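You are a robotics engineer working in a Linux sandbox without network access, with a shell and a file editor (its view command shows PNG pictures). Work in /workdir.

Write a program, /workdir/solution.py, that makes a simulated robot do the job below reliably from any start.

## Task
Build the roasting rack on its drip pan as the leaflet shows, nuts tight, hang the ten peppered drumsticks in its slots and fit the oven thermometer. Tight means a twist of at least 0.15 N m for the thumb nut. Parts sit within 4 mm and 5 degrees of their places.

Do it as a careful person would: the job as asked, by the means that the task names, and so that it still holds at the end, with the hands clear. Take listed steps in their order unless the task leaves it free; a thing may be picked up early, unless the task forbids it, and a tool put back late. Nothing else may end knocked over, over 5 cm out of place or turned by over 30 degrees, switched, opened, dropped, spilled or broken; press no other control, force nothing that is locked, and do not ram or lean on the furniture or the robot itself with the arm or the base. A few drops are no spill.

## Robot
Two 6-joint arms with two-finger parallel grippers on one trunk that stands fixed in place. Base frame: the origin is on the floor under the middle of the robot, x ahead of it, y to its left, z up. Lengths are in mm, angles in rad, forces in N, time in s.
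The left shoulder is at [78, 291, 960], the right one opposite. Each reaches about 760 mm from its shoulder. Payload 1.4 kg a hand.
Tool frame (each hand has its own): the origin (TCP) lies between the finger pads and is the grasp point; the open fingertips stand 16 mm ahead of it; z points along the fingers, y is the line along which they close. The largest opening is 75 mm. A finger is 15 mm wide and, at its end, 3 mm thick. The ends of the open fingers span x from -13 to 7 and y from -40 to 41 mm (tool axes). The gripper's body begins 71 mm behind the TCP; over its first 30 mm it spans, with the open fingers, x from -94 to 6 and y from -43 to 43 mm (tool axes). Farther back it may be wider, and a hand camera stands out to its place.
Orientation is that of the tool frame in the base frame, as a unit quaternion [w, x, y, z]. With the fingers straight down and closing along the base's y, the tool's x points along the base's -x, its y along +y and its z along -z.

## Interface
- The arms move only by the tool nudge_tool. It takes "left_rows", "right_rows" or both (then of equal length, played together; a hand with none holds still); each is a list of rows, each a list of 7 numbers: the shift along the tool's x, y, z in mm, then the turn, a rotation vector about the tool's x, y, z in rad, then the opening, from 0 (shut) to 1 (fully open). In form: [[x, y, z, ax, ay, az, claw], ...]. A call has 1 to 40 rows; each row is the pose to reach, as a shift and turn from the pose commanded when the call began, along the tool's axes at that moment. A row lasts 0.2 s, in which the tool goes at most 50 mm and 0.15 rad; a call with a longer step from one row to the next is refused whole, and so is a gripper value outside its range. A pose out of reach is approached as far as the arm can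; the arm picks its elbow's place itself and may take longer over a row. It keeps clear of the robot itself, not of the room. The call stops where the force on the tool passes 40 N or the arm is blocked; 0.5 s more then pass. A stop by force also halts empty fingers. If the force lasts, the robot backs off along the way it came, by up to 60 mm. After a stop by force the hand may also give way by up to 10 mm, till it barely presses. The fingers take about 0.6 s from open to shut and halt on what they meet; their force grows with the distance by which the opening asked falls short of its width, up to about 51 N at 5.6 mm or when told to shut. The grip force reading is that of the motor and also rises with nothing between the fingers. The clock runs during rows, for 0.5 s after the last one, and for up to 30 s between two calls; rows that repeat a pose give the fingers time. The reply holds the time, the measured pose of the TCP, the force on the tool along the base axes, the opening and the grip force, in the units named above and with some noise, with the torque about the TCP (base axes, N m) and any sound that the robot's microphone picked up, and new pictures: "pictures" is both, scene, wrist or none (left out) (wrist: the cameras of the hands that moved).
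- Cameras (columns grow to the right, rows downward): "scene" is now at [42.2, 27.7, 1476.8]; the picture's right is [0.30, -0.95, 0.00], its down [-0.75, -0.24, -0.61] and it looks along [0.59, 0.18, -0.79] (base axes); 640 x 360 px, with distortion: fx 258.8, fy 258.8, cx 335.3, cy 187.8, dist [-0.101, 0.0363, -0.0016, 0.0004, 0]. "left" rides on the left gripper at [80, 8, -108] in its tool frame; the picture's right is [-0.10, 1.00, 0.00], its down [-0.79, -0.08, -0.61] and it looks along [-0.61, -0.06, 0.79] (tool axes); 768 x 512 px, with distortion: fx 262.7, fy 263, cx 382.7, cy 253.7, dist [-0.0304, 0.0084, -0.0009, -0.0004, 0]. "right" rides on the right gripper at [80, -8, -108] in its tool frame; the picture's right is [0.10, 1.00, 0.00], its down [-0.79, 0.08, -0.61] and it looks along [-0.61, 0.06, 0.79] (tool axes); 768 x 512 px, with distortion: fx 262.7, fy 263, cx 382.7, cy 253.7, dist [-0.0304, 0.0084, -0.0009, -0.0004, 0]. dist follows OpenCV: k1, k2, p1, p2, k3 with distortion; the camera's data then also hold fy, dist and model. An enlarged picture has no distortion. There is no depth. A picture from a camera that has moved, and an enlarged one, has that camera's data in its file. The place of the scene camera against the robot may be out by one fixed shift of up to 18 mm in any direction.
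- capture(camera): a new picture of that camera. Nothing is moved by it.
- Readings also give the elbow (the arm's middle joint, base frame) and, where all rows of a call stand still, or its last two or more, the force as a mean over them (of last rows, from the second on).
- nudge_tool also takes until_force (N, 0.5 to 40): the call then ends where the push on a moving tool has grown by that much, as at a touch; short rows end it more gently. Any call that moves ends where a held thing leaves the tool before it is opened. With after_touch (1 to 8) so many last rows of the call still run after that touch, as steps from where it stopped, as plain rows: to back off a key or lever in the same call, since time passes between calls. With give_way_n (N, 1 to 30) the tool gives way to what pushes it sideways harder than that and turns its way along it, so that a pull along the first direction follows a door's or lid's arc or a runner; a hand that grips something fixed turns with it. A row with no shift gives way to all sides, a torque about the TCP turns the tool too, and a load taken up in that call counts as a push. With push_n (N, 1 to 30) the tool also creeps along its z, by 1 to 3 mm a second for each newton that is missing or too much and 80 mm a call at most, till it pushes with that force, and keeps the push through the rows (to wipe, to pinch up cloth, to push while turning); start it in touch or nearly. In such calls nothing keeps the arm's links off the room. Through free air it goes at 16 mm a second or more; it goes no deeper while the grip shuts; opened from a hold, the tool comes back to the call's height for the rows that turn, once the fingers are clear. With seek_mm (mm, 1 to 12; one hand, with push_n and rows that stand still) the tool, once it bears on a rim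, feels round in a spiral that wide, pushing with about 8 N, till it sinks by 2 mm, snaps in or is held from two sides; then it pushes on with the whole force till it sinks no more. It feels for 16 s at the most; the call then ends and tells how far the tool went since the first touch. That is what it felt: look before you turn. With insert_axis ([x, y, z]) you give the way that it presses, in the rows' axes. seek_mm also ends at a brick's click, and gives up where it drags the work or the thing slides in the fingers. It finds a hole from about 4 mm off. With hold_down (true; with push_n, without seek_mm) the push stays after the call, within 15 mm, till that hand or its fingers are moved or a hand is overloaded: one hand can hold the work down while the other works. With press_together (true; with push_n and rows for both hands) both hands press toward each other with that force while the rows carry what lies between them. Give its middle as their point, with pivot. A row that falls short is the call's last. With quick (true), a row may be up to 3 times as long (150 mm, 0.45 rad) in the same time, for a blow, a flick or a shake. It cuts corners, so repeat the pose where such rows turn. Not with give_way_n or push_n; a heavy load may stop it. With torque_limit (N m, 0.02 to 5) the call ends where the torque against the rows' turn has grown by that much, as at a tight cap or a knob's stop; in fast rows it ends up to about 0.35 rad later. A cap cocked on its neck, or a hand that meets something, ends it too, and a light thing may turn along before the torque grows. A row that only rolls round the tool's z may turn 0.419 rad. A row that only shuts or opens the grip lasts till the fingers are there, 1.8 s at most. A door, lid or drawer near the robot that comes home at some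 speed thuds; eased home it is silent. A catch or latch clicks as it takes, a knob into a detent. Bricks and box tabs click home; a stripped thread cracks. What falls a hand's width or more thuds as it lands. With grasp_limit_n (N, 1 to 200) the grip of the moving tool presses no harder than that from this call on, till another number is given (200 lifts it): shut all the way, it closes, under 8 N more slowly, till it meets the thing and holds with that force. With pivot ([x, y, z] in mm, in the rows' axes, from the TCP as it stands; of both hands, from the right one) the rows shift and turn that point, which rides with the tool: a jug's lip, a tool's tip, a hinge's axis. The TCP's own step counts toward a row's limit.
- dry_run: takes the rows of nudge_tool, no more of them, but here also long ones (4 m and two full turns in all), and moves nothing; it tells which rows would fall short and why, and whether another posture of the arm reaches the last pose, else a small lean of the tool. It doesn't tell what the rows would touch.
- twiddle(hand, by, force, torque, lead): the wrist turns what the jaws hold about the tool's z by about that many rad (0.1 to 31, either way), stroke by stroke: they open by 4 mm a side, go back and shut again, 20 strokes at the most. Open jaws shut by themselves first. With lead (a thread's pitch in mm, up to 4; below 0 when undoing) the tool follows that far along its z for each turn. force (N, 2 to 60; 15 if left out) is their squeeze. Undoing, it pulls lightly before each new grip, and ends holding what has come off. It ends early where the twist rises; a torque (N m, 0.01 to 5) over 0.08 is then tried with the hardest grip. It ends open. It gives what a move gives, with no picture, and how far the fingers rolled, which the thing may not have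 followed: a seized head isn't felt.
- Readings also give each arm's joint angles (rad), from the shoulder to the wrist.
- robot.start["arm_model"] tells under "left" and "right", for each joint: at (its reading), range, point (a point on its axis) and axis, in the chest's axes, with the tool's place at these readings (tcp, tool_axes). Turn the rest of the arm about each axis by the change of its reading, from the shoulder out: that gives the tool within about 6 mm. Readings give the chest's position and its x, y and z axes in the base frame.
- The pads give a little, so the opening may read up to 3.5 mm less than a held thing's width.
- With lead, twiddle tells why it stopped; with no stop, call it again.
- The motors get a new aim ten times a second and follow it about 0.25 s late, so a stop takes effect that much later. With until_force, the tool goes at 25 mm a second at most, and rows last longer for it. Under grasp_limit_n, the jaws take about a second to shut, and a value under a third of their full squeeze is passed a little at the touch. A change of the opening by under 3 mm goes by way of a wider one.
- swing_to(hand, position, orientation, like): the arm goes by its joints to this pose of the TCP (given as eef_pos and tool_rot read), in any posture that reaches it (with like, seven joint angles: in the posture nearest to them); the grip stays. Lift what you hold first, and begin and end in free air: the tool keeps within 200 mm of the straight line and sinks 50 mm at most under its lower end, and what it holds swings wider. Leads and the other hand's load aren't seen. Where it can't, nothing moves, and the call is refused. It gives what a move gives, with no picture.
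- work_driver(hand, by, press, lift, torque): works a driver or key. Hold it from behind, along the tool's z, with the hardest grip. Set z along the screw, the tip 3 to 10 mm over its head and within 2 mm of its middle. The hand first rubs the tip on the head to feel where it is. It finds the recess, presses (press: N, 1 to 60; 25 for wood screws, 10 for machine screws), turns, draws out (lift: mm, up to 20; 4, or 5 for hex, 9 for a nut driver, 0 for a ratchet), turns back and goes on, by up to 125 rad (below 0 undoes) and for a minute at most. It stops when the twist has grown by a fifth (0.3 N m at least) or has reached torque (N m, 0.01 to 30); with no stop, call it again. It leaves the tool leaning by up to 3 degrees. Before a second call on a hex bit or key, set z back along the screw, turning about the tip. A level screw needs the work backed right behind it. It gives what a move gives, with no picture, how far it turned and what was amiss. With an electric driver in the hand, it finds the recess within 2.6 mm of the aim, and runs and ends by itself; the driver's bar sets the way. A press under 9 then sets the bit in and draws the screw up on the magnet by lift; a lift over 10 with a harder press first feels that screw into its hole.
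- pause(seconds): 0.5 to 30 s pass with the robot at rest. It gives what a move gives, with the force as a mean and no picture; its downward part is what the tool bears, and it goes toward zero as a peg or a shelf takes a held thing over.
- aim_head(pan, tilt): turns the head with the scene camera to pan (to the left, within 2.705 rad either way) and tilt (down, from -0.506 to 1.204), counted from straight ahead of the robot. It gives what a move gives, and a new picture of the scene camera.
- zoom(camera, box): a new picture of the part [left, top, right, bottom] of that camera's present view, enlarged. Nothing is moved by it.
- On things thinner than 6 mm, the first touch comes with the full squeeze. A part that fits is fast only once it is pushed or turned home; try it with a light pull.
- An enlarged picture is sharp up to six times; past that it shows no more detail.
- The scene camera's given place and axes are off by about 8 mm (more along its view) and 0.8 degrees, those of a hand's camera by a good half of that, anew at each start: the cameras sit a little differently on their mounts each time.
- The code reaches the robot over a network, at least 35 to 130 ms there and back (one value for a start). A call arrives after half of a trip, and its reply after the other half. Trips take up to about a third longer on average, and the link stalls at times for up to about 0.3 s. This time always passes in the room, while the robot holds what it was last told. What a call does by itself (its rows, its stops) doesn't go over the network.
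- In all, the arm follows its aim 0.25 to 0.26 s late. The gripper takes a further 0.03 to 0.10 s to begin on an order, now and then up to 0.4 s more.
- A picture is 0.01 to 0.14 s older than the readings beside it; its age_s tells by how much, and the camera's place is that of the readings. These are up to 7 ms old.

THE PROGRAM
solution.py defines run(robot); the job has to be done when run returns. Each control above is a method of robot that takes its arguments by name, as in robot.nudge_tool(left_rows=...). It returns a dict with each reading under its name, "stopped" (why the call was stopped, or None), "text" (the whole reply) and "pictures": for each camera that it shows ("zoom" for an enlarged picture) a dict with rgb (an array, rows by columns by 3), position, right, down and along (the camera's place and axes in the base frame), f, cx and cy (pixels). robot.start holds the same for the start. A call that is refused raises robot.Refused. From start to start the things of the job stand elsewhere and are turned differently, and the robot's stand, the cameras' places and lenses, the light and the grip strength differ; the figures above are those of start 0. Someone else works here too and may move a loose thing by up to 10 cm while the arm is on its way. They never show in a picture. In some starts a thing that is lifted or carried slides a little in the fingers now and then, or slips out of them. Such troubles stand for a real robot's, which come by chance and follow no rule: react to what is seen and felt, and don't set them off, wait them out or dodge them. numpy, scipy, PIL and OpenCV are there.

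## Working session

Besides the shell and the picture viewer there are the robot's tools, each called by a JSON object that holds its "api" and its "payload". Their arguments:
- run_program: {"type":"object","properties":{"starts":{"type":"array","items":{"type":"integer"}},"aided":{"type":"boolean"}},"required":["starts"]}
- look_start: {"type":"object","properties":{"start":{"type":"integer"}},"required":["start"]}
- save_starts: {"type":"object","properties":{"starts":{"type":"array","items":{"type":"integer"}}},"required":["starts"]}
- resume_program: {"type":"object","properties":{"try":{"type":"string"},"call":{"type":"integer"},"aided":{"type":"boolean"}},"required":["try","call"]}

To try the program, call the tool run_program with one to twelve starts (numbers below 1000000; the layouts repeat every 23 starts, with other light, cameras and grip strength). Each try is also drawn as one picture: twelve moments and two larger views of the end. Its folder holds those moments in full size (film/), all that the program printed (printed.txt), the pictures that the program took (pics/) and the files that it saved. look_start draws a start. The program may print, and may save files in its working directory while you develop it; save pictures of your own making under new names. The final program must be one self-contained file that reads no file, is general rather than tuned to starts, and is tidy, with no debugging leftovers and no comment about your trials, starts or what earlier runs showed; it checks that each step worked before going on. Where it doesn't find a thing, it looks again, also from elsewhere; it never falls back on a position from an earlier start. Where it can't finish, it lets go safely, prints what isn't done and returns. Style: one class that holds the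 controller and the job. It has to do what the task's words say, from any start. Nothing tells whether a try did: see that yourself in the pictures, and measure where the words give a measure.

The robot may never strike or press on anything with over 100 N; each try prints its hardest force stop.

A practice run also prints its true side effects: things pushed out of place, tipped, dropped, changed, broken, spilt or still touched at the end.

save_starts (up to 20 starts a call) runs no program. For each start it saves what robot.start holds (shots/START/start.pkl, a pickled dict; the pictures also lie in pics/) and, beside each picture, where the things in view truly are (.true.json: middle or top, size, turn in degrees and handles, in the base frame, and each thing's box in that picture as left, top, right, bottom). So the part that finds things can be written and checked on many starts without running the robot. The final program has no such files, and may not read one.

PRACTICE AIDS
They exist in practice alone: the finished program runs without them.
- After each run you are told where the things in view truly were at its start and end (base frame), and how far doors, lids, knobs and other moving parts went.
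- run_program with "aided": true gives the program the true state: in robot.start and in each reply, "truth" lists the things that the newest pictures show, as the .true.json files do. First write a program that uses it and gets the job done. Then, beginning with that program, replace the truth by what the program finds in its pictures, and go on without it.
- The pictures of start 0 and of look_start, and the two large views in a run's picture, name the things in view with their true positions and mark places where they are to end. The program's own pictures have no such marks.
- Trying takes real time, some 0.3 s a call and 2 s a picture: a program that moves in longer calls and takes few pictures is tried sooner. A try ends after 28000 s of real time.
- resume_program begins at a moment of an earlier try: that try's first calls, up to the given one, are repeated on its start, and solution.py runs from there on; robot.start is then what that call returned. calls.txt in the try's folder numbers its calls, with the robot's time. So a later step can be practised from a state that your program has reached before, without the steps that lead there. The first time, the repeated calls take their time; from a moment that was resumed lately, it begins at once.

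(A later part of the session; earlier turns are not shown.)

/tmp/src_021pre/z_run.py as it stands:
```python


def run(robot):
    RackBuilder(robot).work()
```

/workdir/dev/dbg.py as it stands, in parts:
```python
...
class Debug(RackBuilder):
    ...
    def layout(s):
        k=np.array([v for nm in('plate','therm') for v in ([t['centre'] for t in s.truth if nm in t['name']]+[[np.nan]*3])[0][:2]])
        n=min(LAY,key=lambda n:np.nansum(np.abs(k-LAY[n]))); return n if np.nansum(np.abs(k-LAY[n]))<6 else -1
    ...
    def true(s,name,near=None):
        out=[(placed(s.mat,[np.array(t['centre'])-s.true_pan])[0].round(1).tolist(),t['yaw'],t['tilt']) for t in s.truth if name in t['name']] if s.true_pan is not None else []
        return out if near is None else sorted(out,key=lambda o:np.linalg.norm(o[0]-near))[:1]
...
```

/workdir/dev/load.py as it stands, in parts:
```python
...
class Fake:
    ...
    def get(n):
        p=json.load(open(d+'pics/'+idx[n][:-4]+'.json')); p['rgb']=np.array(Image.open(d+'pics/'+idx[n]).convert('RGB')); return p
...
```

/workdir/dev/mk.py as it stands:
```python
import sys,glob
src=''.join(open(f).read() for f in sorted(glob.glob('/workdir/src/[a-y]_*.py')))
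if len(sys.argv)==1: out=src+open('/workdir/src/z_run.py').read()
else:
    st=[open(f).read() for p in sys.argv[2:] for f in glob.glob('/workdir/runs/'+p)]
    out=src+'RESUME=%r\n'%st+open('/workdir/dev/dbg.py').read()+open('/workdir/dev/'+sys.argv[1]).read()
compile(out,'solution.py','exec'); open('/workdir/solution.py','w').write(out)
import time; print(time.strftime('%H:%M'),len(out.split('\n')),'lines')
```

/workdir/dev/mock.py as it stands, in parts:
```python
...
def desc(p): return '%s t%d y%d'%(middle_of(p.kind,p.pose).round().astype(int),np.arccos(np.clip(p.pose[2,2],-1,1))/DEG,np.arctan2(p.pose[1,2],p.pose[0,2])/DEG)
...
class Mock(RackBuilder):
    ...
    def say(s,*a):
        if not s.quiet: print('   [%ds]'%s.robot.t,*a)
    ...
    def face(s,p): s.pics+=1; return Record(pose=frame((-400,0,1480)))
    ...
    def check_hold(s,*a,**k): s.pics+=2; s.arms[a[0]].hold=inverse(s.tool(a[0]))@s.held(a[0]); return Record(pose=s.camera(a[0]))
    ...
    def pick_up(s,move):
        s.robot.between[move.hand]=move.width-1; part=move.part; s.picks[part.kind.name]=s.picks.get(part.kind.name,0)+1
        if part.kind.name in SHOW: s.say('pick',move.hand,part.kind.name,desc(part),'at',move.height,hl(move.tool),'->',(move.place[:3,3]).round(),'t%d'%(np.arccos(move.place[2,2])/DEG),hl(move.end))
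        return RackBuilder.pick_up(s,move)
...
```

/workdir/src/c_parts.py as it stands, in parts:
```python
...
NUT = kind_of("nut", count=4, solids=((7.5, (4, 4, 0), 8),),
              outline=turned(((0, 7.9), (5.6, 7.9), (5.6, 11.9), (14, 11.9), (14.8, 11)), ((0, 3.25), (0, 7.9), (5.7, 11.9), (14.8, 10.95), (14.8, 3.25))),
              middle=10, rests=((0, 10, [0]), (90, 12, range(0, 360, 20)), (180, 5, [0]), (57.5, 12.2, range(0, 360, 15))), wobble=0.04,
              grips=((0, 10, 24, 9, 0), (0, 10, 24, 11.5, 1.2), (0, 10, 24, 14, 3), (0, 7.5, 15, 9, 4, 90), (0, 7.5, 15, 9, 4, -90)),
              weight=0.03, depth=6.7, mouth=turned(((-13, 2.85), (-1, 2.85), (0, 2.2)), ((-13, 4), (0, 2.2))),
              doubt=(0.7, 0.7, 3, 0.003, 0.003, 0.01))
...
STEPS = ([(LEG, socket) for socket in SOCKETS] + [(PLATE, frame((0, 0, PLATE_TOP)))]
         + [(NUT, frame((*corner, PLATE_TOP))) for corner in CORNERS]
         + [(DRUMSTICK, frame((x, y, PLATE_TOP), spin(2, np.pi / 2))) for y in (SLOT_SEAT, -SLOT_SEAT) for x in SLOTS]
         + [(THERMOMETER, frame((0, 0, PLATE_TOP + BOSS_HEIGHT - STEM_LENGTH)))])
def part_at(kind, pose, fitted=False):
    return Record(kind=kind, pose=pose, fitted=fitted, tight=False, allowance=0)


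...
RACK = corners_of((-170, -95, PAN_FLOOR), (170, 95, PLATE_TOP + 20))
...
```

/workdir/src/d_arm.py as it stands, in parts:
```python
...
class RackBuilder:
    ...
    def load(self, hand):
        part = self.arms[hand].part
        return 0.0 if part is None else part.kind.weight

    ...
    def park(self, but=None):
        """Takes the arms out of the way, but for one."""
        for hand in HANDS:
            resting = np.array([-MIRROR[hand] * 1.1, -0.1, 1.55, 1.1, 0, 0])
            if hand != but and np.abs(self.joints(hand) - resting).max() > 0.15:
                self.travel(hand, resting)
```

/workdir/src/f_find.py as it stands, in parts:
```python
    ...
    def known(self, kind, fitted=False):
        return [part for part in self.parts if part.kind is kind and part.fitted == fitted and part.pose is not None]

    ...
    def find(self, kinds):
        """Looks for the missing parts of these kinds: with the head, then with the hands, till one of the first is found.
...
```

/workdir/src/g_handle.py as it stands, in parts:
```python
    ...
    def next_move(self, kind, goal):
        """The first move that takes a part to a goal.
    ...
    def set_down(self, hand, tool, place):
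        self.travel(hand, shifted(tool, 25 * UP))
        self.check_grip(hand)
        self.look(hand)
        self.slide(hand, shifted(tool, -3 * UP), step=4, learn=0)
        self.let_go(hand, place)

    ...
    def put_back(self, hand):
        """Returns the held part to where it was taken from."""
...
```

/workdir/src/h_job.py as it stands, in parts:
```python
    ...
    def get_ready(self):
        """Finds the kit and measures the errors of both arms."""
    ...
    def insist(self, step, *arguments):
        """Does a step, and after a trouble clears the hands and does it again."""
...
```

```bash
cd /workdir/dev; export OMP_NUM_THREADS=1; (timeout 400 python -u mock.py 4 > /tmp/o1.txt 2>&1 &) ; timeout 400 python -u mock.py 16 > /tmp/o2.txt 2>&1; sleep 5; cut -c1-160 /tmp/o1.txt | tail -32; cut -c1-160 /tmp/o2.txt | tail -12
```

```text
4 (440, 80)
   [258s] pick right nut [ -33 -468  750] t0 y140 at 10.0 h-36 l0 r0 -> [-120. -330.  750.] t0 h14 l0 r0
   [280s] pick left nut [-120 -330  760] t0 y0 at 10.0 h-59 l40 r0 -> [143.  45. 913.] t0 h-15 l40 r0
   [512s]    strokes left lean 40 from 32 span 102 192s
   [512s] pick right nut [ 196 -353  750] t0 y-159 at 10.0 h0 l30 r0 -> [-120. -330.  750.] t0 h29 l29 r0
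   [535s] pick left nut [-120 -330  760] t0 y0 at 10.0 h-59 l40 r0 -> [143. -45. 913.] t0 h-30 l40 r0
   [819s]    strokes left lean 40 from 6 span 66 244s
   [819s] pick right nut [ 143 -422  762] t43 y129 at 10.0 h-51 l13 r0 -> [-143.   45.  913.] t0 h-59 l-30 r0
   [993s]    strokes left lean 0 from 56 span 186 140s
   [993s] pick right thermometer [  90 -335  772] t90 y-100 at 45.0 h80 l9 r0 -> [ -47. -360.  772.] t90 h0 l9 r0
   [1021s] RECOVER load.Trouble: no nut is within reach ['insist', 'fit', 'push_in', 'bring', 'next_move', 'clearing_move']
   [1266s] pick left drumstick [ 73 232 768] t93 y-90 at 8.0 h-90 l26 r0 -> [-54.  44. 907.] t0 h-90 l29 r0
   [1299s] pick left drumstick [134 232 768] t93 y-90 at 8.0 h-90 l26 r14 -> [-108.   44.  907.] t0 h-45 l20 r0
   [1333s] pick right drumstick [-141 -232  768] t93 y90 at 8.0 h90 l26 r0 -> [108. -44. 907.] t0 h37 l40 r0
   [1368s] pick right drumstick [ -65 -232  768] t93 y90 at 8.0 h90 l26 r0 -> [ 54. -44. 907.] t0 h52 l29 r0
   [1402s] pick right drumstick [  -3 -232  768] t93 y90 at 8.0 h90 l26 r0 -> [  0. -44. 907.] t0 h90 l29 r0
   [1435s] pick right drumstick [  73 -232  768] t93 y90 at 8.0 h90 l26 r0 -> [-54. -44. 907.] t0 h90 l29 r0
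   [1469s] pick right drumstick [ 134 -232  768] t93 y90 at 8.0 h90 l16 r-14 -> [-108.  -44.  907.] t0 h45 l20 r0
   [1503s] pick right thermometer [ 303 -428  763] t73 y-13 at 30.8 h-47 l45 r33 -> [-156.  207.  772.] t90 h59 l50 r0
   [1534s] pick left thermometer [-120  270  772] t90 y59 at 74.0 h59 l-19 r0 -> [-120.  291.  750.] t72 h90 l-1 r0
   [1564s] pick left thermometer [-120  360  773] t72 y90 at 74.0 h90 l-31 r0 -> [  0.   0. 866.] t0 h-30 l40 r0
The rack is built, with its nuts tight, the drumsticks hung and the thermometer fitted.
   sim 1602s calls 637 pics 265 cpu 65s {'leg': 5, 'plate': 1, 'nut': 4, 'drumstick': 10, 'thermometer': 3}
```

```bash
cd /workdir/dev; export OMP_NUM_THREADS=1; sleep 20; cut -c1-160 /tmp/o1.txt | tail -n +11 | head -30; python - <<'E'
from mock import *
for p in pickle.load(open('/workdir/dev/nuts.pkl','rb')).get(4,[]): print(desc(part_at(NUT,p)))
E
grep -h "stock nut" ../runs/020_start50/log.txt | head -3
```

```text
   [1021s] RECOVER load.Trouble: no nut is within reach ['insist', 'fit', 'push_in', 'bring', 'next_move', 'clearing_move']
[ 196 -353  750] t0 y-159
[ 143 -422  762] t43 y129
[ -33 -468  750] t0 y140
[257 443s] stock nut [ 197.7 -351.5  749.7] t0 y162 [ 145.4 -418.7  762.3] t57 y165 [-194.1  -85.6  749.7] t1 y131 [ -31.8 -466.9  750.2] t1 y168
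```

```bash
cd /workdir/dev; export OMP_NUM_THREADS=1; pkill -f mock.py; cat > t104.py <<'E'
from mock import *
b=Mock(4,()); b.quiet=True; b.get_ready(); print([desc(p) for p in b.known(NUT)])
E
python t104.py; cat > x12.py <<'E'
def experiment(s):
    s.say('layout',s.layout()); s.cap=420
    def grab(kind,goal):
        s.tag='thermometer'; s.find((kind,))
        part=s.known(kind)
        move=s.next_move(kind,goal)
        for _ in range(4):
            if s.pick_up(move): break
            move=s.next_move(kind,goal)
        if move.final:
            s.check_hold(move.hand); s.face(RACK); s.say('HELD',s.true('therm')); s.put_back(move.hand)
        else: s.set_down(move.hand,move.end,move.place)
        s.park(); s.face(RACK); s.say('FINAL',s.true('therm')); print('moved',s.true('therm'))
    try:
        s.insist(s.get_ready); s.insist(grab,*STEPS[-1])
    except Trouble as e: print('FAILED',e)
E
python mk.py x12.py
```

```text
['[ 196 -353  750] t0 y-159', '[ 143 -422  762] t43 y129', '[ -33 -468  750] t0 y140', '[ 178 -395  745] t180 y29']
09:05 2481 lines
```

{"api": "run_program", "payload": {"starts": [85,108,131,154,78,101], "aided": true}}

```text
start 85: the program ran to its end; ended at 339 s after 191 calls; force stops 0; side effects: none; picture: runs/021_start85/film.png
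truly, at the start (base frame, mm): rack leg middle [455.0, -355.0, 833.0], turned -90.0 degrees; rack leg middle [455.0, -420.0, 833.0], turned -90.0 degrees; rack leg middle [520.0, -355.0, 833.0], turned -90.0 degrees; rack leg middle [520.0, -420.0, 833.0], turned -90.0 degrees; slotted plate middle [490.0, 345.0, 777.0], turned -90.0 degrees; chicken drumstick middle [349.0, 181.0, 766.0], turned 94.0 degrees; chicken drumstick middle [424.0, 181.0, 766.0], turned 87.0 degrees; chicken drumstick middle [488.0, 181.0, 766.0], turned 92.0 degrees; chicken drumstick middle [562.0, 181.0, 766.0], turned 86.0 degrees; chicken drumstick middle [625.0, 181.0, 766.0], turned 93.0 degrees; chicken drumstick middle [350.0, -221.0, 766.0], turned -92.0 degrees; chicken drumstick middle [424.0, -221.0, 766.0], turned -86.0 degrees; chicken drumstick middle [487.0, -221.0, 766.0], turned -93.0 degrees; chicken drumstick middle [562.0, -221.0, 766.0], turned -87.0 degrees; chicken drumstick middle [625.0, -221.0, 766.0], turned -94.0 degrees; oven thermometer middle [766.0, -437.0, 752.0], turned -114.0 degrees
truly, at the end (base frame, mm): rack leg middle [455.0, -355.0, 833.0], turned -90.0 degrees; rack leg middle [455.0, -420.0, 833.0], turned -90.0 degrees; rack leg middle [520.0, -355.0, 833.0], turned -90.0 degrees; rack leg middle [520.0, -420.0, 833.0], turned -91.0 degrees; slotted plate middle [490.0, 345.0, 777.0], turned -90.0 degrees; chicken drumstick middle [349.0, 181.0, 766.0], turned 94.0 degrees; chicken drumstick middle [424.0, 181.0, 766.0], turned 87.0 degrees; chicken drumstick middle [488.0, 181.0, 766.0], turned 92.0 degrees; chicken drumstick middle [562.0, 181.0, 766.0], turned 86.0 degrees; chicken drumstick middle [625.0, 181.0, 766.0], turned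 93.0 degrees; chicken drumstick middle [350.0, -221.0, 766.0], turned -92.0 degrees; chicken drumstick middle [424.0, -221.0, 766.0], turned -86.0 degrees; chicken drumstick middle [487.0, -221.0, 766.0], turned -93.0 degrees; chicken drumstick middle [562.0, -221.0, 766.0], turned -87.0 degrees; chicken drumstick middle [625.0, -221.0, 766.0], turned -94.0 degrees; oven thermometer middle [766.0, -437.0, 752.0], turned -114.0 degrees
FAILED no thermometer is within reach

start 108: the program ran to its end; ended at 273 s after 198 calls; force stops 0; side effects: none; picture: runs/021_start108/film.png
truly, at the start (base frame, mm): rack leg middle [455.0, -355.0, 833.0], turned -90.0 degrees; rack leg middle [455.0, -420.0, 833.0], turned -90.0 degrees; rack leg middle [520.0, -355.0, 833.0], turned -90.0 degrees; rack leg middle [520.0, -420.0, 833.0], turned -90.0 degrees; slotted plate middle [490.0, 345.0, 777.0], turned -90.0 degrees; chicken drumstick middle [349.0, 181.0, 766.0], turned 94.0 degrees; chicken drumstick middle [424.0, 181.0, 766.0], turned 87.0 degrees; chicken drumstick middle [488.0, 181.0, 766.0], turned 92.0 degrees; chicken drumstick middle [562.0, 181.0, 766.0], turned 86.0 degrees; chicken drumstick middle [625.0, 181.0, 766.0], turned 93.0 degrees; chicken drumstick middle [350.0, -221.0, 766.0], turned -92.0 degrees; chicken drumstick middle [424.0, -221.0, 766.0], turned -86.0 degrees; chicken drumstick middle [487.0, -221.0, 766.0], turned -93.0 degrees; chicken drumstick middle [562.0, -221.0, 766.0], turned -87.0 degrees; chicken drumstick middle [625.0, -221.0, 766.0], turned -94.0 degrees; oven thermometer middle [766.0, -437.0, 752.0], turned -114.0 degrees
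truly, at the end (base frame, mm): rack leg middle [455.0, -355.0, 833.0], turned -90.0 degrees; rack leg middle [455.0, -420.0, 833.0], turned -90.0 degrees; rack leg middle [520.0, -355.0, 833.0], turned -90.0 degrees; rack leg middle [520.0, -420.0, 833.0], turned -90.0 degrees; slotted plate middle [490.0, 345.0, 777.0], turned -90.0 degrees; chicken drumstick middle [349.0, 181.0, 766.0], turned 94.0 degrees; chicken drumstick middle [424.0, 181.0, 766.0], turned 87.0 degrees; chicken drumstick middle [488.0, 181.0, 766.0], turned 92.0 degrees; chicken drumstick middle [562.0, 181.0, 766.0], turned 86.0 degrees; chicken drumstick middle [625.0, 181.0, 766.0], turned 93.0 degrees; chicken drumstick middle [350.0, -221.0, 766.0], turned -92.0 degrees; chicken drumstick middle [424.0, -221.0, 766.0], turned -86.0 degrees; chicken drumstick middle [487.0, -221.0, 766.0], turned -93.0 degrees; chicken drumstick middle [562.0, -221.0, 766.0], turned -87.0 degrees; chicken drumstick middle [625.0, -221.0, 766.0], turned -94.0 degrees; oven thermometer middle [768.0, -422.0, 752.0], turned 178.0 degrees
FAILED no thermometer is within reach

start 131: the program ran to its end; ended at 378 s after 171 calls; force stops 0; side effects: none; picture: runs/021_start131/film.png
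truly, at the start (base frame, mm): rack leg middle [455.0, -355.0, 833.0], turned -90.0 degrees; rack leg middle [455.0, -420.0, 833.0], turned -90.0 degrees; rack leg middle [520.0, -355.0, 833.0], turned -90.0 degrees; rack leg middle [520.0, -420.0, 833.0], turned -90.0 degrees; slotted plate middle [490.0, 345.0, 777.0], turned -90.0 degrees; chicken drumstick middle [349.0, 181.0, 766.0], turned 94.0 degrees; chicken drumstick middle [424.0, 181.0, 766.0], turned 87.0 degrees; chicken drumstick middle [488.0, 181.0, 766.0], turned 92.0 degrees; chicken drumstick middle [562.0, 181.0, 766.0], turned 86.0 degrees; chicken drumstick middle [625.0, 181.0, 766.0], turned 93.0 degrees; chicken drumstick middle [350.0, -221.0, 766.0], turned -92.0 degrees; chicken drumstick middle [424.0, -221.0, 766.0], turned -86.0 degrees; chicken drumstick middle [487.0, -221.0, 766.0], turned -93.0 degrees; chicken drumstick middle [562.0, -221.0, 766.0], turned -87.0 degrees; chicken drumstick middle [625.0, -221.0, 766.0], turned -94.0 degrees; oven thermometer middle [766.0, -437.0, 752.0], turned -114.0 degrees
truly, at the end (base frame, mm): rack leg middle [455.0, -355.0, 833.0], turned -90.0 degrees; rack leg middle [455.0, -420.0, 833.0], turned -90.0 degrees; rack leg middle [520.0, -355.0, 833.0], turned -90.0 degrees; rack leg middle [520.0, -420.0, 833.0], turned -90.0 degrees; slotted plate middle [490.0, 345.0, 777.0], turned -90.0 degrees; chicken drumstick middle [349.0, 181.0, 766.0], turned 94.0 degrees; chicken drumstick middle [424.0, 181.0, 766.0], turned 87.0 degrees; chicken drumstick middle [488.0, 181.0, 766.0], turned 92.0 degrees; chicken drumstick middle [562.0, 181.0, 766.0], turned 86.0 degrees; chicken drumstick middle [625.0, 181.0, 766.0], turned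 93.0 degrees; chicken drumstick middle [350.0, -221.0, 766.0], turned -92.0 degrees; chicken drumstick middle [424.0, -221.0, 766.0], turned -86.0 degrees; chicken drumstick middle [487.0, -221.0, 766.0], turned -93.0 degrees; chicken drumstick middle [562.0, -221.0, 766.0], turned -87.0 degrees; chicken drumstick middle [625.0, -221.0, 766.0], turned -94.0 degrees; oven thermometer middle [766.0, -437.0, 752.0], turned -114.0 degrees
FAILED no thermometer is within reach

start 154: the program ran to its end; ended at 133 s after 65 calls; force stops 0; side effects: none; picture: runs/021_start154/film.png
truly, at the start (base frame, mm): rack leg middle [455.0, -355.0, 833.0], turned -90.0 degrees; rack leg middle [455.0, -420.0, 833.0], turned -90.0 degrees; rack leg middle [520.0, -355.0, 833.0], turned -90.0 degrees; rack leg middle [520.0, -420.0, 833.0], turned -90.0 degrees; slotted plate middle [490.0, 345.0, 777.0], turned -90.0 degrees; chicken drumstick middle [349.0, 181.0, 766.0], turned 94.0 degrees; chicken drumstick middle [424.0, 181.0, 766.0], turned 87.0 degrees; chicken drumstick middle [488.0, 181.0, 766.0], turned 92.0 degrees; chicken drumstick middle [562.0, 181.0, 766.0], turned 86.0 degrees; chicken drumstick middle [625.0, 181.0, 766.0], turned 93.0 degrees; chicken drumstick middle [350.0, -221.0, 766.0], turned -92.0 degrees; chicken drumstick middle [424.0, -221.0, 766.0], turned -86.0 degrees; chicken drumstick middle [487.0, -221.0, 766.0], turned -93.0 degrees; chicken drumstick middle [562.0, -221.0, 766.0], turned -87.0 degrees; chicken drumstick middle [625.0, -221.0, 766.0], turned -94.0 degrees; oven thermometer middle [766.0, -437.0, 752.0], turned -114.0 degrees
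truly, at the end (base frame, mm): rack leg middle [455.0, -355.0, 833.0], turned -90.0 degrees; rack leg middle [455.0, -420.0, 833.0], turned -90.0 degrees; rack leg middle [520.0, -355.0, 833.0], turned -90.0 degrees; rack leg middle [520.0, -420.0, 833.0], turned -90.0 degrees; slotted plate middle [490.0, 345.0, 777.0], turned -90.0 degrees; chicken drumstick middle [349.0, 181.0, 766.0], turned 94.0 degrees; chicken drumstick middle [424.0, 181.0, 766.0], turned 87.0 degrees; chicken drumstick middle [488.0, 181.0, 766.0], turned 92.0 degrees; chicken drumstick middle [562.0, 181.0, 766.0], turned 86.0 degrees; chicken drumstick middle [625.0, 181.0, 766.0], turned 93.0 degrees; chicken drumstick middle [350.0, -221.0, 766.0], turned -92.0 degrees; chicken drumstick middle [424.0, -221.0, 766.0], turned -86.0 degrees; chicken drumstick middle [487.0, -221.0, 766.0], turned -93.0 degrees; chicken drumstick middle [562.0, -221.0, 766.0], turned -87.0 degrees; chicken drumstick middle [625.0, -221.0, 766.0], turned -94.0 degrees; oven thermometer middle [355.0, -441.0, 761.0], turned -35.0 degrees
moved [([-135.0, -421.0, 761.0], -35.0, 70)]

start 78: the program ran to its end; ended at 147 s after 87 calls; force stops 0; side effects: none; picture: runs/021_start78/film.png
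truly, at the start (base frame, mm): rack leg middle [455.0, -305.0, 833.0], turned -90.0 degrees; rack leg middle [455.0, -370.0, 833.0], turned -90.0 degrees; rack leg middle [520.0, -305.0, 833.0], turned -90.0 degrees; rack leg middle [520.0, -370.0, 833.0], turned -90.0 degrees; slotted plate middle [490.0, 395.0, 777.0], turned -90.0 degrees; chicken drumstick middle [349.0, 231.0, 766.0], turned 94.0 degrees; chicken drumstick middle [424.0, 231.0, 766.0], turned 87.0 degrees; chicken drumstick middle [488.0, 231.0, 766.0], turned 92.0 degrees; chicken drumstick middle [562.0, 231.0, 766.0], turned 86.0 degrees; chicken drumstick middle [625.0, 231.0, 766.0], turned 93.0 degrees; chicken drumstick middle [350.0, -171.0, 766.0], turned -92.0 degrees; chicken drumstick middle [424.0, -171.0, 766.0], turned -86.0 degrees; chicken drumstick middle [487.0, -171.0, 766.0], turned -93.0 degrees; chicken drumstick middle [562.0, -171.0, 766.0], turned -87.0 degrees; chicken drumstick middle [625.0, -171.0, 766.0], turned -94.0 degrees; oven thermometer middle [657.0, -372.0, 758.0], turned -72.0 degrees
truly, at the end (base frame, mm): rack leg middle [455.0, -305.0, 833.0], turned -90.0 degrees; rack leg middle [455.0, -370.0, 833.0], turned -90.0 degrees; rack leg middle [520.0, -305.0, 833.0], turned -90.0 degrees; rack leg middle [520.0, -370.0, 833.0], turned -90.0 degrees; slotted plate middle [490.0, 395.0, 777.0], turned -90.0 degrees; chicken drumstick middle [349.0, 231.0, 766.0], turned 94.0 degrees; chicken drumstick middle [424.0, 231.0, 766.0], turned 87.0 degrees; chicken drumstick middle [488.0, 231.0, 766.0], turned 92.0 degrees; chicken drumstick middle [562.0, 231.0, 766.0], turned 86.0 degrees; chicken drumstick middle [625.0, 231.0, 766.0], turned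 93.0 degrees; chicken drumstick middle [350.0, -171.0, 766.0], turned -92.0 degrees; chicken drumstick middle [424.0, -171.0, 766.0], turned -86.0 degrees; chicken drumstick middle [487.0, -171.0, 766.0], turned -93.0 degrees; chicken drumstick middle [562.0, -171.0, 766.0], turned -87.0 degrees; chicken drumstick middle [625.0, -171.0, 766.0], turned -94.0 degrees; oven thermometer middle [598.0, -458.0, 752.0], turned 95.0 degrees
moved [([108.0, -488.0, 752.0], 95.0, 73)]

start 101: the program ran to its end; ended at 155 s after 95 calls; force stops 0; side effects: none; picture: runs/021_start101/film.png
truly, at the start (base frame, mm): rack leg middle [455.0, -305.0, 833.0], turned -90.0 degrees; rack leg middle [455.0, -370.0, 833.0], turned -90.0 degrees; rack leg middle [520.0, -305.0, 833.0], turned -90.0 degrees; rack leg middle [520.0, -370.0, 833.0], turned -90.0 degrees; slotted plate middle [490.0, 395.0, 777.0], turned -90.0 degrees; chicken drumstick middle [348.0, 231.0, 766.0], turned 94.0 degrees; chicken drumstick middle [423.0, 231.0, 766.0], turned 87.0 degrees; chicken drumstick middle [488.0, 231.0, 766.0], turned 92.0 degrees; chicken drumstick middle [562.0, 231.0, 766.0], turned 86.0 degrees; chicken drumstick middle [625.0, 231.0, 766.0], turned 93.0 degrees; chicken drumstick middle [350.0, -171.0, 766.0], turned -92.0 degrees; chicken drumstick middle [424.0, -171.0, 766.0], turned -86.0 degrees; chicken drumstick middle [488.0, -171.0, 766.0], turned -93.0 degrees; chicken drumstick middle [562.0, -171.0, 766.0], turned -87.0 degrees; chicken drumstick middle [625.0, -171.0, 766.0], turned -94.0 degrees; oven thermometer middle [657.0, -372.0, 758.0], turned -72.0 degrees
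truly, at the end (base frame, mm): rack leg middle [455.0, -305.0, 833.0], turned -90.0 degrees; rack leg middle [455.0, -370.0, 833.0], turned -90.0 degrees; rack leg middle [520.0, -305.0, 833.0], turned -90.0 degrees; rack leg middle [520.0, -370.0, 833.0], turned -90.0 degrees; slotted plate middle [490.0, 395.0, 777.0], turned -90.0 degrees; chicken drumstick middle [348.0, 231.0, 766.0], turned 94.0 degrees; chicken drumstick middle [423.0, 231.0, 766.0], turned 87.0 degrees; chicken drumstick middle [488.0, 231.0, 766.0], turned 92.0 degrees; chicken drumstick middle [562.0, 231.0, 766.0], turned 86.0 degrees; chicken drumstick middle [625.0, 231.0, 766.0], turned 93.0 degrees; chicken drumstick middle [350.0, -171.0, 766.0], turned -92.0 degrees; chicken drumstick middle [424.0, -171.0, 766.0], turned -86.0 degrees; chicken drumstick middle [488.0, -171.0, 766.0], turned -93.0 degrees; chicken drumstick middle [562.0, -171.0, 766.0], turned -87.0 degrees; chicken drumstick middle [625.0, -171.0, 766.0], turned -94.0 degrees; oven thermometer middle [613.0, -512.0, 762.0], turned -120.0 degrees
moved [([123.0, -542.0, 762.0], -120.0, 90)]
```

{"api": "run_program", "payload": {"starts": [82,105,75,98,70,66,68,124], "aided": true}}

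```text
start 82: the program ran to its end; ended at 123 s after 60 calls; force stops 0; side effects: none; picture: runs/022_start82/film.png
truly, at the start (base frame, mm): rack leg middle [455.0, -305.0, 833.0], turned -90.0 degrees; rack leg middle [455.0, -370.0, 833.0], turned -90.0 degrees; rack leg middle [520.0, -305.0, 833.0], turned -90.0 degrees; rack leg middle [520.0, -370.0, 833.0], turned -90.0 degrees; slotted plate middle [490.0, 395.0, 777.0], turned -90.0 degrees; chicken drumstick middle [348.0, 231.0, 766.0], turned 94.0 degrees; chicken drumstick middle [423.0, 231.0, 766.0], turned 87.0 degrees; chicken drumstick middle [488.0, 231.0, 766.0], turned 92.0 degrees; chicken drumstick middle [562.0, 231.0, 766.0], turned 86.0 degrees; chicken drumstick middle [625.0, 231.0, 766.0], turned 93.0 degrees; chicken drumstick middle [350.0, -171.0, 766.0], turned -92.0 degrees; chicken drumstick middle [424.0, -171.0, 766.0], turned -86.0 degrees; chicken drumstick middle [488.0, -171.0, 766.0], turned -93.0 degrees; chicken drumstick middle [562.0, -171.0, 766.0], turned -87.0 degrees; chicken drumstick middle [625.0, -171.0, 766.0], turned -94.0 degrees; oven thermometer middle [496.0, -505.0, 780.0], turned -123.0 degrees
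truly, at the end (base frame, mm): rack leg middle [455.0, -305.0, 833.0], turned -90.0 degrees; rack leg middle [455.0, -370.0, 833.0], turned -90.0 degrees; rack leg middle [520.0, -305.0, 833.0], turned -90.0 degrees; rack leg middle [520.0, -370.0, 833.0], turned -90.0 degrees; slotted plate middle [490.0, 395.0, 777.0], turned -90.0 degrees; chicken drumstick middle [348.0, 231.0, 766.0], turned 94.0 degrees; chicken drumstick middle [423.0, 231.0, 766.0], turned 87.0 degrees; chicken drumstick middle [488.0, 231.0, 766.0], turned 92.0 degrees; chicken drumstick middle [562.0, 231.0, 766.0], turned 86.0 degrees; chicken drumstick middle [625.0, 231.0, 766.0], turned 93.0 degrees; chicken drumstick middle [350.0, -171.0, 766.0], turned -92.0 degrees; chicken drumstick middle [424.0, -171.0, 766.0], turned -86.0 degrees; chicken drumstick middle [488.0, -171.0, 766.0], turned -93.0 degrees; chicken drumstick middle [562.0, -171.0, 766.0], turned -87.0 degrees; chicken drumstick middle [625.0, -171.0, 766.0], turned -94.0 degrees; oven thermometer middle [387.0, -525.0, 762.0], turned 150.0 degrees
moved [([-103.0, -555.0, 762.0], 150.0, 90)]

start 105: the program ran to its end; ended at 114 s after 56 calls; force stops 0; side effects: none; picture: runs/022_start105/film.png
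truly, at the start (base frame, mm): rack leg middle [455.0, -305.0, 833.0], turned -90.0 degrees; rack leg middle [455.0, -370.0, 833.0], turned -90.0 degrees; rack leg middle [520.0, -305.0, 833.0], turned -90.0 degrees; rack leg middle [520.0, -370.0, 833.0], turned -90.0 degrees; slotted plate middle [490.0, 395.0, 777.0], turned -90.0 degrees; chicken drumstick middle [349.0, 231.0, 766.0], turned 94.0 degrees; chicken drumstick middle [424.0, 231.0, 766.0], turned 87.0 degrees; chicken drumstick middle [488.0, 231.0, 766.0], turned 92.0 degrees; chicken drumstick middle [562.0, 231.0, 766.0], turned 86.0 degrees; chicken drumstick middle [625.0, 231.0, 766.0], turned 93.0 degrees; chicken drumstick middle [350.0, -171.0, 766.0], turned -92.0 degrees; chicken drumstick middle [424.0, -171.0, 766.0], turned -86.0 degrees; chicken drumstick middle [487.0, -171.0, 766.0], turned -93.0 degrees; chicken drumstick middle [562.0, -171.0, 766.0], turned -87.0 degrees; chicken drumstick middle [625.0, -171.0, 766.0], turned -94.0 degrees; oven thermometer middle [496.0, -505.0, 780.0], turned -124.0 degrees
truly, at the end (base frame, mm): rack leg middle [455.0, -305.0, 833.0], turned -90.0 degrees; rack leg middle [455.0, -370.0, 833.0], turned -90.0 degrees; rack leg middle [520.0, -305.0, 833.0], turned -90.0 degrees; rack leg middle [520.0, -370.0, 833.0], turned -90.0 degrees; slotted plate middle [490.0, 395.0, 777.0], turned -90.0 degrees; chicken drumstick middle [349.0, 231.0, 766.0], turned 94.0 degrees; chicken drumstick middle [424.0, 231.0, 766.0], turned 87.0 degrees; chicken drumstick middle [488.0, 231.0, 766.0], turned 92.0 degrees; chicken drumstick middle [562.0, 231.0, 766.0], turned 86.0 degrees; chicken drumstick middle [625.0, 231.0, 766.0], turned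 93.0 degrees; chicken drumstick middle [350.0, -171.0, 766.0], turned -92.0 degrees; chicken drumstick middle [424.0, -171.0, 766.0], turned -86.0 degrees; chicken drumstick middle [487.0, -171.0, 766.0], turned -93.0 degrees; chicken drumstick middle [562.0, -171.0, 766.0], turned -87.0 degrees; chicken drumstick middle [625.0, -171.0, 766.0], turned -94.0 degrees; oven thermometer middle [392.0, -520.0, 762.0], turned 150.0 degrees
moved [([-98.0, -550.0, 762.0], 150.0, 90)]

start 75: the program ran to its end; ended at 145 s after 71 calls; force stops 0; side effects: none; picture: runs/022_start75/film.png
truly, at the start (base frame, mm): rack leg middle [355.0, -305.0, 833.0], turned -90.0 degrees; rack leg middle [355.0, -370.0, 833.0], turned -90.0 degrees; rack leg middle [420.0, -305.0, 833.0], turned -90.0 degrees; rack leg middle [420.0, -370.0, 833.0], turned -90.0 degrees; slotted plate middle [390.0, 395.0, 777.0], turned -90.0 degrees; chicken drumstick middle [248.0, 231.0, 766.0], turned 94.0 degrees; chicken drumstick middle [323.0, 231.0, 766.0], turned 87.0 degrees; chicken drumstick middle [388.0, 231.0, 766.0], turned 92.0 degrees; chicken drumstick middle [462.0, 231.0, 766.0], turned 86.0 degrees; chicken drumstick middle [525.0, 231.0, 766.0], turned 93.0 degrees; chicken drumstick middle [250.0, -171.0, 766.0], turned -92.0 degrees; chicken drumstick middle [324.0, -171.0, 766.0], turned -86.0 degrees; chicken drumstick middle [388.0, -171.0, 766.0], turned -93.0 degrees; chicken drumstick middle [462.0, -171.0, 766.0], turned -87.0 degrees; chicken drumstick middle [525.0, -171.0, 766.0], turned -94.0 degrees; oven thermometer middle [541.0, -346.0, 772.0], turned 150.0 degrees
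truly, at the end (base frame, mm): rack leg middle [355.0, -305.0, 833.0], turned -90.0 degrees; rack leg middle [355.0, -370.0, 833.0], turned -90.0 degrees; rack leg middle [420.0, -305.0, 833.0], turned -90.0 degrees; rack leg middle [420.0, -370.0, 833.0], turned -90.0 degrees; slotted plate middle [390.0, 395.0, 777.0], turned -90.0 degrees; chicken drumstick middle [248.0, 231.0, 766.0], turned 94.0 degrees; chicken drumstick middle [323.0, 231.0, 766.0], turned 87.0 degrees; chicken drumstick middle [388.0, 231.0, 766.0], turned 92.0 degrees; chicken drumstick middle [462.0, 231.0, 766.0], turned 86.0 degrees; chicken drumstick middle [525.0, 231.0, 766.0], turned 93.0 degrees; chicken drumstick middle [250.0, -171.0, 766.0], turned -92.0 degrees; chicken drumstick middle [324.0, -171.0, 766.0], turned -86.0 degrees; chicken drumstick middle [388.0, -171.0, 766.0], turned -93.0 degrees; chicken drumstick middle [462.0, -171.0, 766.0], turned -87.0 degrees; chicken drumstick middle [525.0, -171.0, 766.0], turned -94.0 degrees; oven thermometer middle [502.0, -457.0, 752.0], turned -30.0 degrees
moved [([112.0, -487.0, 752.0], -30.0, 73)]

start 98: the program ran to its end; ended at 142 s after 72 calls; force stops 0; side effects: none; picture: runs/022_start98/film.png
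truly, at the start (base frame, mm): rack leg middle [355.0, -305.0, 833.0], turned -90.0 degrees; rack leg middle [355.0, -370.0, 833.0], turned -90.0 degrees; rack leg middle [420.0, -305.0, 833.0], turned -90.0 degrees; rack leg middle [420.0, -370.0, 833.0], turned -90.0 degrees; slotted plate middle [390.0, 395.0, 777.0], turned -90.0 degrees; chicken drumstick middle [249.0, 231.0, 766.0], turned 94.0 degrees; chicken drumstick middle [324.0, 231.0, 766.0], turned 87.0 degrees; chicken drumstick middle [388.0, 231.0, 766.0], turned 92.0 degrees; chicken drumstick middle [462.0, 231.0, 766.0], turned 86.0 degrees; chicken drumstick middle [525.0, 231.0, 766.0], turned 93.0 degrees; chicken drumstick middle [250.0, -171.0, 766.0], turned -92.0 degrees; chicken drumstick middle [324.0, -171.0, 766.0], turned -86.0 degrees; chicken drumstick middle [387.0, -171.0, 766.0], turned -93.0 degrees; chicken drumstick middle [462.0, -171.0, 766.0], turned -87.0 degrees; chicken drumstick middle [525.0, -171.0, 766.0], turned -94.0 degrees; oven thermometer middle [541.0, -346.0, 772.0], turned 150.0 degrees
truly, at the end (base frame, mm): rack leg middle [355.0, -305.0, 833.0], turned -90.0 degrees; rack leg middle [355.0, -370.0, 833.0], turned -90.0 degrees; rack leg middle [420.0, -305.0, 833.0], turned -90.0 degrees; rack leg middle [420.0, -370.0, 833.0], turned -90.0 degrees; slotted plate middle [390.0, 395.0, 777.0], turned -90.0 degrees; chicken drumstick middle [249.0, 231.0, 766.0], turned 94.0 degrees; chicken drumstick middle [324.0, 231.0, 766.0], turned 87.0 degrees; chicken drumstick middle [388.0, 231.0, 766.0], turned 92.0 degrees; chicken drumstick middle [462.0, 231.0, 766.0], turned 86.0 degrees; chicken drumstick middle [525.0, 231.0, 766.0], turned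 93.0 degrees; chicken drumstick middle [250.0, -171.0, 766.0], turned -92.0 degrees; chicken drumstick middle [324.0, -171.0, 766.0], turned -86.0 degrees; chicken drumstick middle [387.0, -171.0, 766.0], turned -93.0 degrees; chicken drumstick middle [462.0, -171.0, 766.0], turned -87.0 degrees; chicken drumstick middle [525.0, -171.0, 766.0], turned -94.0 degrees; oven thermometer middle [500.0, -466.0, 762.0], turned -30.0 degrees
moved [([110.0, -496.0, 762.0], -30.0, 90)]

start 70: the program ran to its end; ended at 132 s after 60 calls; force stops 0; side effects: none; picture: runs/022_start70/film.png
truly, at the start (base frame, mm): rack leg middle [405.0, -305.0, 833.0], turned -90.0 degrees; rack leg middle [405.0, -370.0, 833.0], turned -90.0 degrees; rack leg middle [470.0, -305.0, 833.0], turned -90.0 degrees; rack leg middle [470.0, -370.0, 833.0], turned -90.0 degrees; slotted plate middle [440.0, 395.0, 777.0], turned -90.0 degrees; chicken drumstick middle [299.0, 231.0, 766.0], turned 94.0 degrees; chicken drumstick middle [374.0, 231.0, 766.0], turned 87.0 degrees; chicken drumstick middle [438.0, 231.0, 766.0], turned 92.0 degrees; chicken drumstick middle [512.0, 231.0, 766.0], turned 86.0 degrees; chicken drumstick middle [575.0, 231.0, 766.0], turned 93.0 degrees; chicken drumstick middle [300.0, -171.0, 766.0], turned -92.0 degrees; chicken drumstick middle [374.0, -171.0, 766.0], turned -86.0 degrees; chicken drumstick middle [437.0, -171.0, 766.0], turned -93.0 degrees; chicken drumstick middle [512.0, -171.0, 766.0], turned -87.0 degrees; chicken drumstick middle [575.0, -171.0, 766.0], turned -94.0 degrees; oven thermometer middle [609.0, -346.0, 762.0], turned 93.0 degrees
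truly, at the end (base frame, mm): rack leg middle [405.0, -305.0, 833.0], turned -90.0 degrees; rack leg middle [405.0, -370.0, 833.0], turned -90.0 degrees; rack leg middle [470.0, -305.0, 833.0], turned -90.0 degrees; rack leg middle [470.0, -370.0, 833.0], turned -90.0 degrees; slotted plate middle [440.0, 395.0, 777.0], turned -90.0 degrees; chicken drumstick middle [299.0, 231.0, 766.0], turned 94.0 degrees; chicken drumstick middle [374.0, 231.0, 766.0], turned 87.0 degrees; chicken drumstick middle [438.0, 231.0, 766.0], turned 92.0 degrees; chicken drumstick middle [512.0, 231.0, 766.0], turned 86.0 degrees; chicken drumstick middle [575.0, 231.0, 766.0], turned 93.0 degrees; chicken drumstick middle [300.0, -171.0, 766.0], turned -92.0 degrees; chicken drumstick middle [374.0, -171.0, 766.0], turned -86.0 degrees; chicken drumstick middle [437.0, -171.0, 766.0], turned -93.0 degrees; chicken drumstick middle [512.0, -171.0, 766.0], turned -87.0 degrees; chicken drumstick middle [575.0, -171.0, 766.0], turned -94.0 degrees; oven thermometer middle [482.0, -521.0, 762.0], turned 150.0 degrees
moved [([42.0, -551.0, 762.0], 150.0, 90)]

start 66: the program ran to its end; ended at 133 s after 66 calls; force stops 0; side effects: none; picture: runs/022_start66/film.png
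truly, at the start (base frame, mm): rack leg middle [405.0, -305.0, 833.0], turned -90.0 degrees; rack leg middle [405.0, -370.0, 833.0], turned -90.0 degrees; rack leg middle [470.0, -305.0, 833.0], turned -90.0 degrees; rack leg middle [470.0, -370.0, 833.0], turned -90.0 degrees; slotted plate middle [440.0, 395.0, 777.0], turned -90.0 degrees; chicken drumstick middle [299.0, 231.0, 766.0], turned 94.0 degrees; chicken drumstick middle [374.0, 231.0, 766.0], turned 87.0 degrees; chicken drumstick middle [438.0, 231.0, 766.0], turned 92.0 degrees; chicken drumstick middle [512.0, 231.0, 766.0], turned 86.0 degrees; chicken drumstick middle [575.0, 231.0, 766.0], turned 93.0 degrees; chicken drumstick middle [300.0, -171.0, 766.0], turned -92.0 degrees; chicken drumstick middle [374.0, -171.0, 766.0], turned -86.0 degrees; chicken drumstick middle [437.0, -171.0, 766.0], turned -93.0 degrees; chicken drumstick middle [512.0, -171.0, 766.0], turned -87.0 degrees; chicken drumstick middle [575.0, -171.0, 766.0], turned -94.0 degrees; oven thermometer middle [568.0, -503.0, 780.0], turned 100.0 degrees
truly, at the end (base frame, mm): rack leg middle [405.0, -305.0, 833.0], turned -90.0 degrees; rack leg middle [405.0, -370.0, 833.0], turned -90.0 degrees; rack leg middle [470.0, -305.0, 833.0], turned -90.0 degrees; rack leg middle [470.0, -370.0, 833.0], turned -90.0 degrees; slotted plate middle [440.0, 395.0, 777.0], turned -90.0 degrees; chicken drumstick middle [299.0, 231.0, 766.0], turned 94.0 degrees; chicken drumstick middle [374.0, 231.0, 766.0], turned 87.0 degrees; chicken drumstick middle [438.0, 231.0, 766.0], turned 92.0 degrees; chicken drumstick middle [512.0, 231.0, 766.0], turned 86.0 degrees; chicken drumstick middle [575.0, 231.0, 766.0], turned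 93.0 degrees; chicken drumstick middle [300.0, -171.0, 766.0], turned -92.0 degrees; chicken drumstick middle [374.0, -171.0, 766.0], turned -86.0 degrees; chicken drumstick middle [437.0, -171.0, 766.0], turned -93.0 degrees; chicken drumstick middle [512.0, -171.0, 766.0], turned -87.0 degrees; chicken drumstick middle [575.0, -171.0, 766.0], turned -94.0 degrees; oven thermometer middle [464.0, -529.0, 762.0], turned -30.0 degrees
moved [([24.0, -559.0, 762.0], -30.0, 90)]

start 68: the program ran to its end; ended at 132 s after 77 calls; force stops 0; side effects: none; picture: runs/022_start68/film.png
truly, at the start (base frame, mm): rack leg middle [355.0, -255.0, 833.0], turned -90.0 degrees; rack leg middle [355.0, -320.0, 833.0], turned -90.0 degrees; rack leg middle [420.0, -255.0, 833.0], turned -90.0 degrees; rack leg middle [420.0, -320.0, 833.0], turned -90.0 degrees; slotted plate middle [390.0, 445.0, 777.0], turned -90.0 degrees; chicken drumstick middle [248.0, 281.0, 766.0], turned 94.0 degrees; chicken drumstick middle [323.0, 281.0, 766.0], turned 87.0 degrees; chicken drumstick middle [388.0, 281.0, 766.0], turned 92.0 degrees; chicken drumstick middle [462.0, 281.0, 766.0], turned 86.0 degrees; chicken drumstick middle [525.0, 281.0, 766.0], turned 93.0 degrees; chicken drumstick middle [250.0, -121.0, 766.0], turned -92.0 degrees; chicken drumstick middle [324.0, -121.0, 766.0], turned -86.0 degrees; chicken drumstick middle [387.0, -121.0, 766.0], turned -93.0 degrees; chicken drumstick middle [462.0, -121.0, 766.0], turned -87.0 degrees; chicken drumstick middle [525.0, -121.0, 766.0], turned -94.0 degrees; oven thermometer middle [557.0, -348.0, 758.0], turned -33.0 degrees
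truly, at the end (base frame, mm): rack leg middle [355.0, -255.0, 833.0], turned -90.0 degrees; rack leg middle [355.0, -320.0, 833.0], turned -90.0 degrees; rack leg middle [420.0, -255.0, 833.0], turned -90.0 degrees; rack leg middle [420.0, -320.0, 833.0], turned -90.0 degrees; slotted plate middle [390.0, 445.0, 777.0], turned -90.0 degrees; chicken drumstick middle [248.0, 281.0, 766.0], turned 94.0 degrees; chicken drumstick middle [323.0, 281.0, 766.0], turned 87.0 degrees; chicken drumstick middle [388.0, 281.0, 766.0], turned 92.0 degrees; chicken drumstick middle [462.0, 281.0, 766.0], turned 86.0 degrees; chicken drumstick middle [525.0, 281.0, 766.0], turned 93.0 degrees; chicken drumstick middle [250.0, -121.0, 766.0], turned -92.0 degrees; chicken drumstick middle [324.0, -121.0, 766.0], turned -86.0 degrees; chicken drumstick middle [387.0, -121.0, 766.0], turned -93.0 degrees; chicken drumstick middle [462.0, -121.0, 766.0], turned -87.0 degrees; chicken drumstick middle [525.0, -121.0, 766.0], turned -94.0 degrees; oven thermometer middle [559.0, -349.0, 758.0], turned -35.0 degrees
moved [([169.0, -429.0, 758.0], -35.0, 65)]

start 124: the program ran to its end; ended at 172 s after 111 calls; force stops 0; side effects: none; picture: runs/022_start124/film.png
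truly, at the start (base frame, mm): rack leg middle [455.0, -305.0, 833.0], turned -90.0 degrees; rack leg middle [455.0, -370.0, 833.0], turned -90.0 degrees; rack leg middle [520.0, -305.0, 833.0], turned -90.0 degrees; rack leg middle [520.0, -370.0, 833.0], turned -90.0 degrees; slotted plate middle [490.0, 395.0, 777.0], turned -90.0 degrees; chicken drumstick middle [349.0, 231.0, 766.0], turned 94.0 degrees; chicken drumstick middle [424.0, 231.0, 766.0], turned 87.0 degrees; chicken drumstick middle [488.0, 231.0, 766.0], turned 92.0 degrees; chicken drumstick middle [562.0, 231.0, 766.0], turned 86.0 degrees; chicken drumstick middle [625.0, 231.0, 766.0], turned 93.0 degrees; chicken drumstick middle [350.0, -171.0, 766.0], turned -92.0 degrees; chicken drumstick middle [424.0, -171.0, 766.0], turned -86.0 degrees; chicken drumstick middle [487.0, -171.0, 766.0], turned -93.0 degrees; chicken drumstick middle [562.0, -171.0, 766.0], turned -87.0 degrees; chicken drumstick middle [625.0, -171.0, 766.0], turned -94.0 degrees; oven thermometer middle [657.0, -372.0, 758.0], turned -72.0 degrees
truly, at the end (base frame, mm): rack leg middle [455.0, -305.0, 833.0], turned -90.0 degrees; rack leg middle [455.0, -370.0, 833.0], turned -90.0 degrees; rack leg middle [520.0, -305.0, 833.0], turned -90.0 degrees; rack leg middle [520.0, -370.0, 833.0], turned -90.0 degrees; slotted plate middle [490.0, 395.0, 777.0], turned -90.0 degrees; chicken drumstick middle [349.0, 231.0, 766.0], turned 94.0 degrees; chicken drumstick middle [424.0, 231.0, 766.0], turned 87.0 degrees; chicken drumstick middle [488.0, 231.0, 766.0], turned 92.0 degrees; chicken drumstick middle [562.0, 231.0, 766.0], turned 86.0 degrees; chicken drumstick middle [625.0, 231.0, 766.0], turned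 93.0 degrees; chicken drumstick middle [350.0, -171.0, 766.0], turned -92.0 degrees; chicken drumstick middle [424.0, -171.0, 766.0], turned -86.0 degrees; chicken drumstick middle [487.0, -171.0, 766.0], turned -93.0 degrees; chicken drumstick middle [562.0, -171.0, 766.0], turned -87.0 degrees; chicken drumstick middle [625.0, -171.0, 766.0], turned -94.0 degrees; oven thermometer middle [608.0, -457.0, 752.0], turned 36.0 degrees
moved [([118.0, -487.0, 752.0], 36.0, 73)]
```

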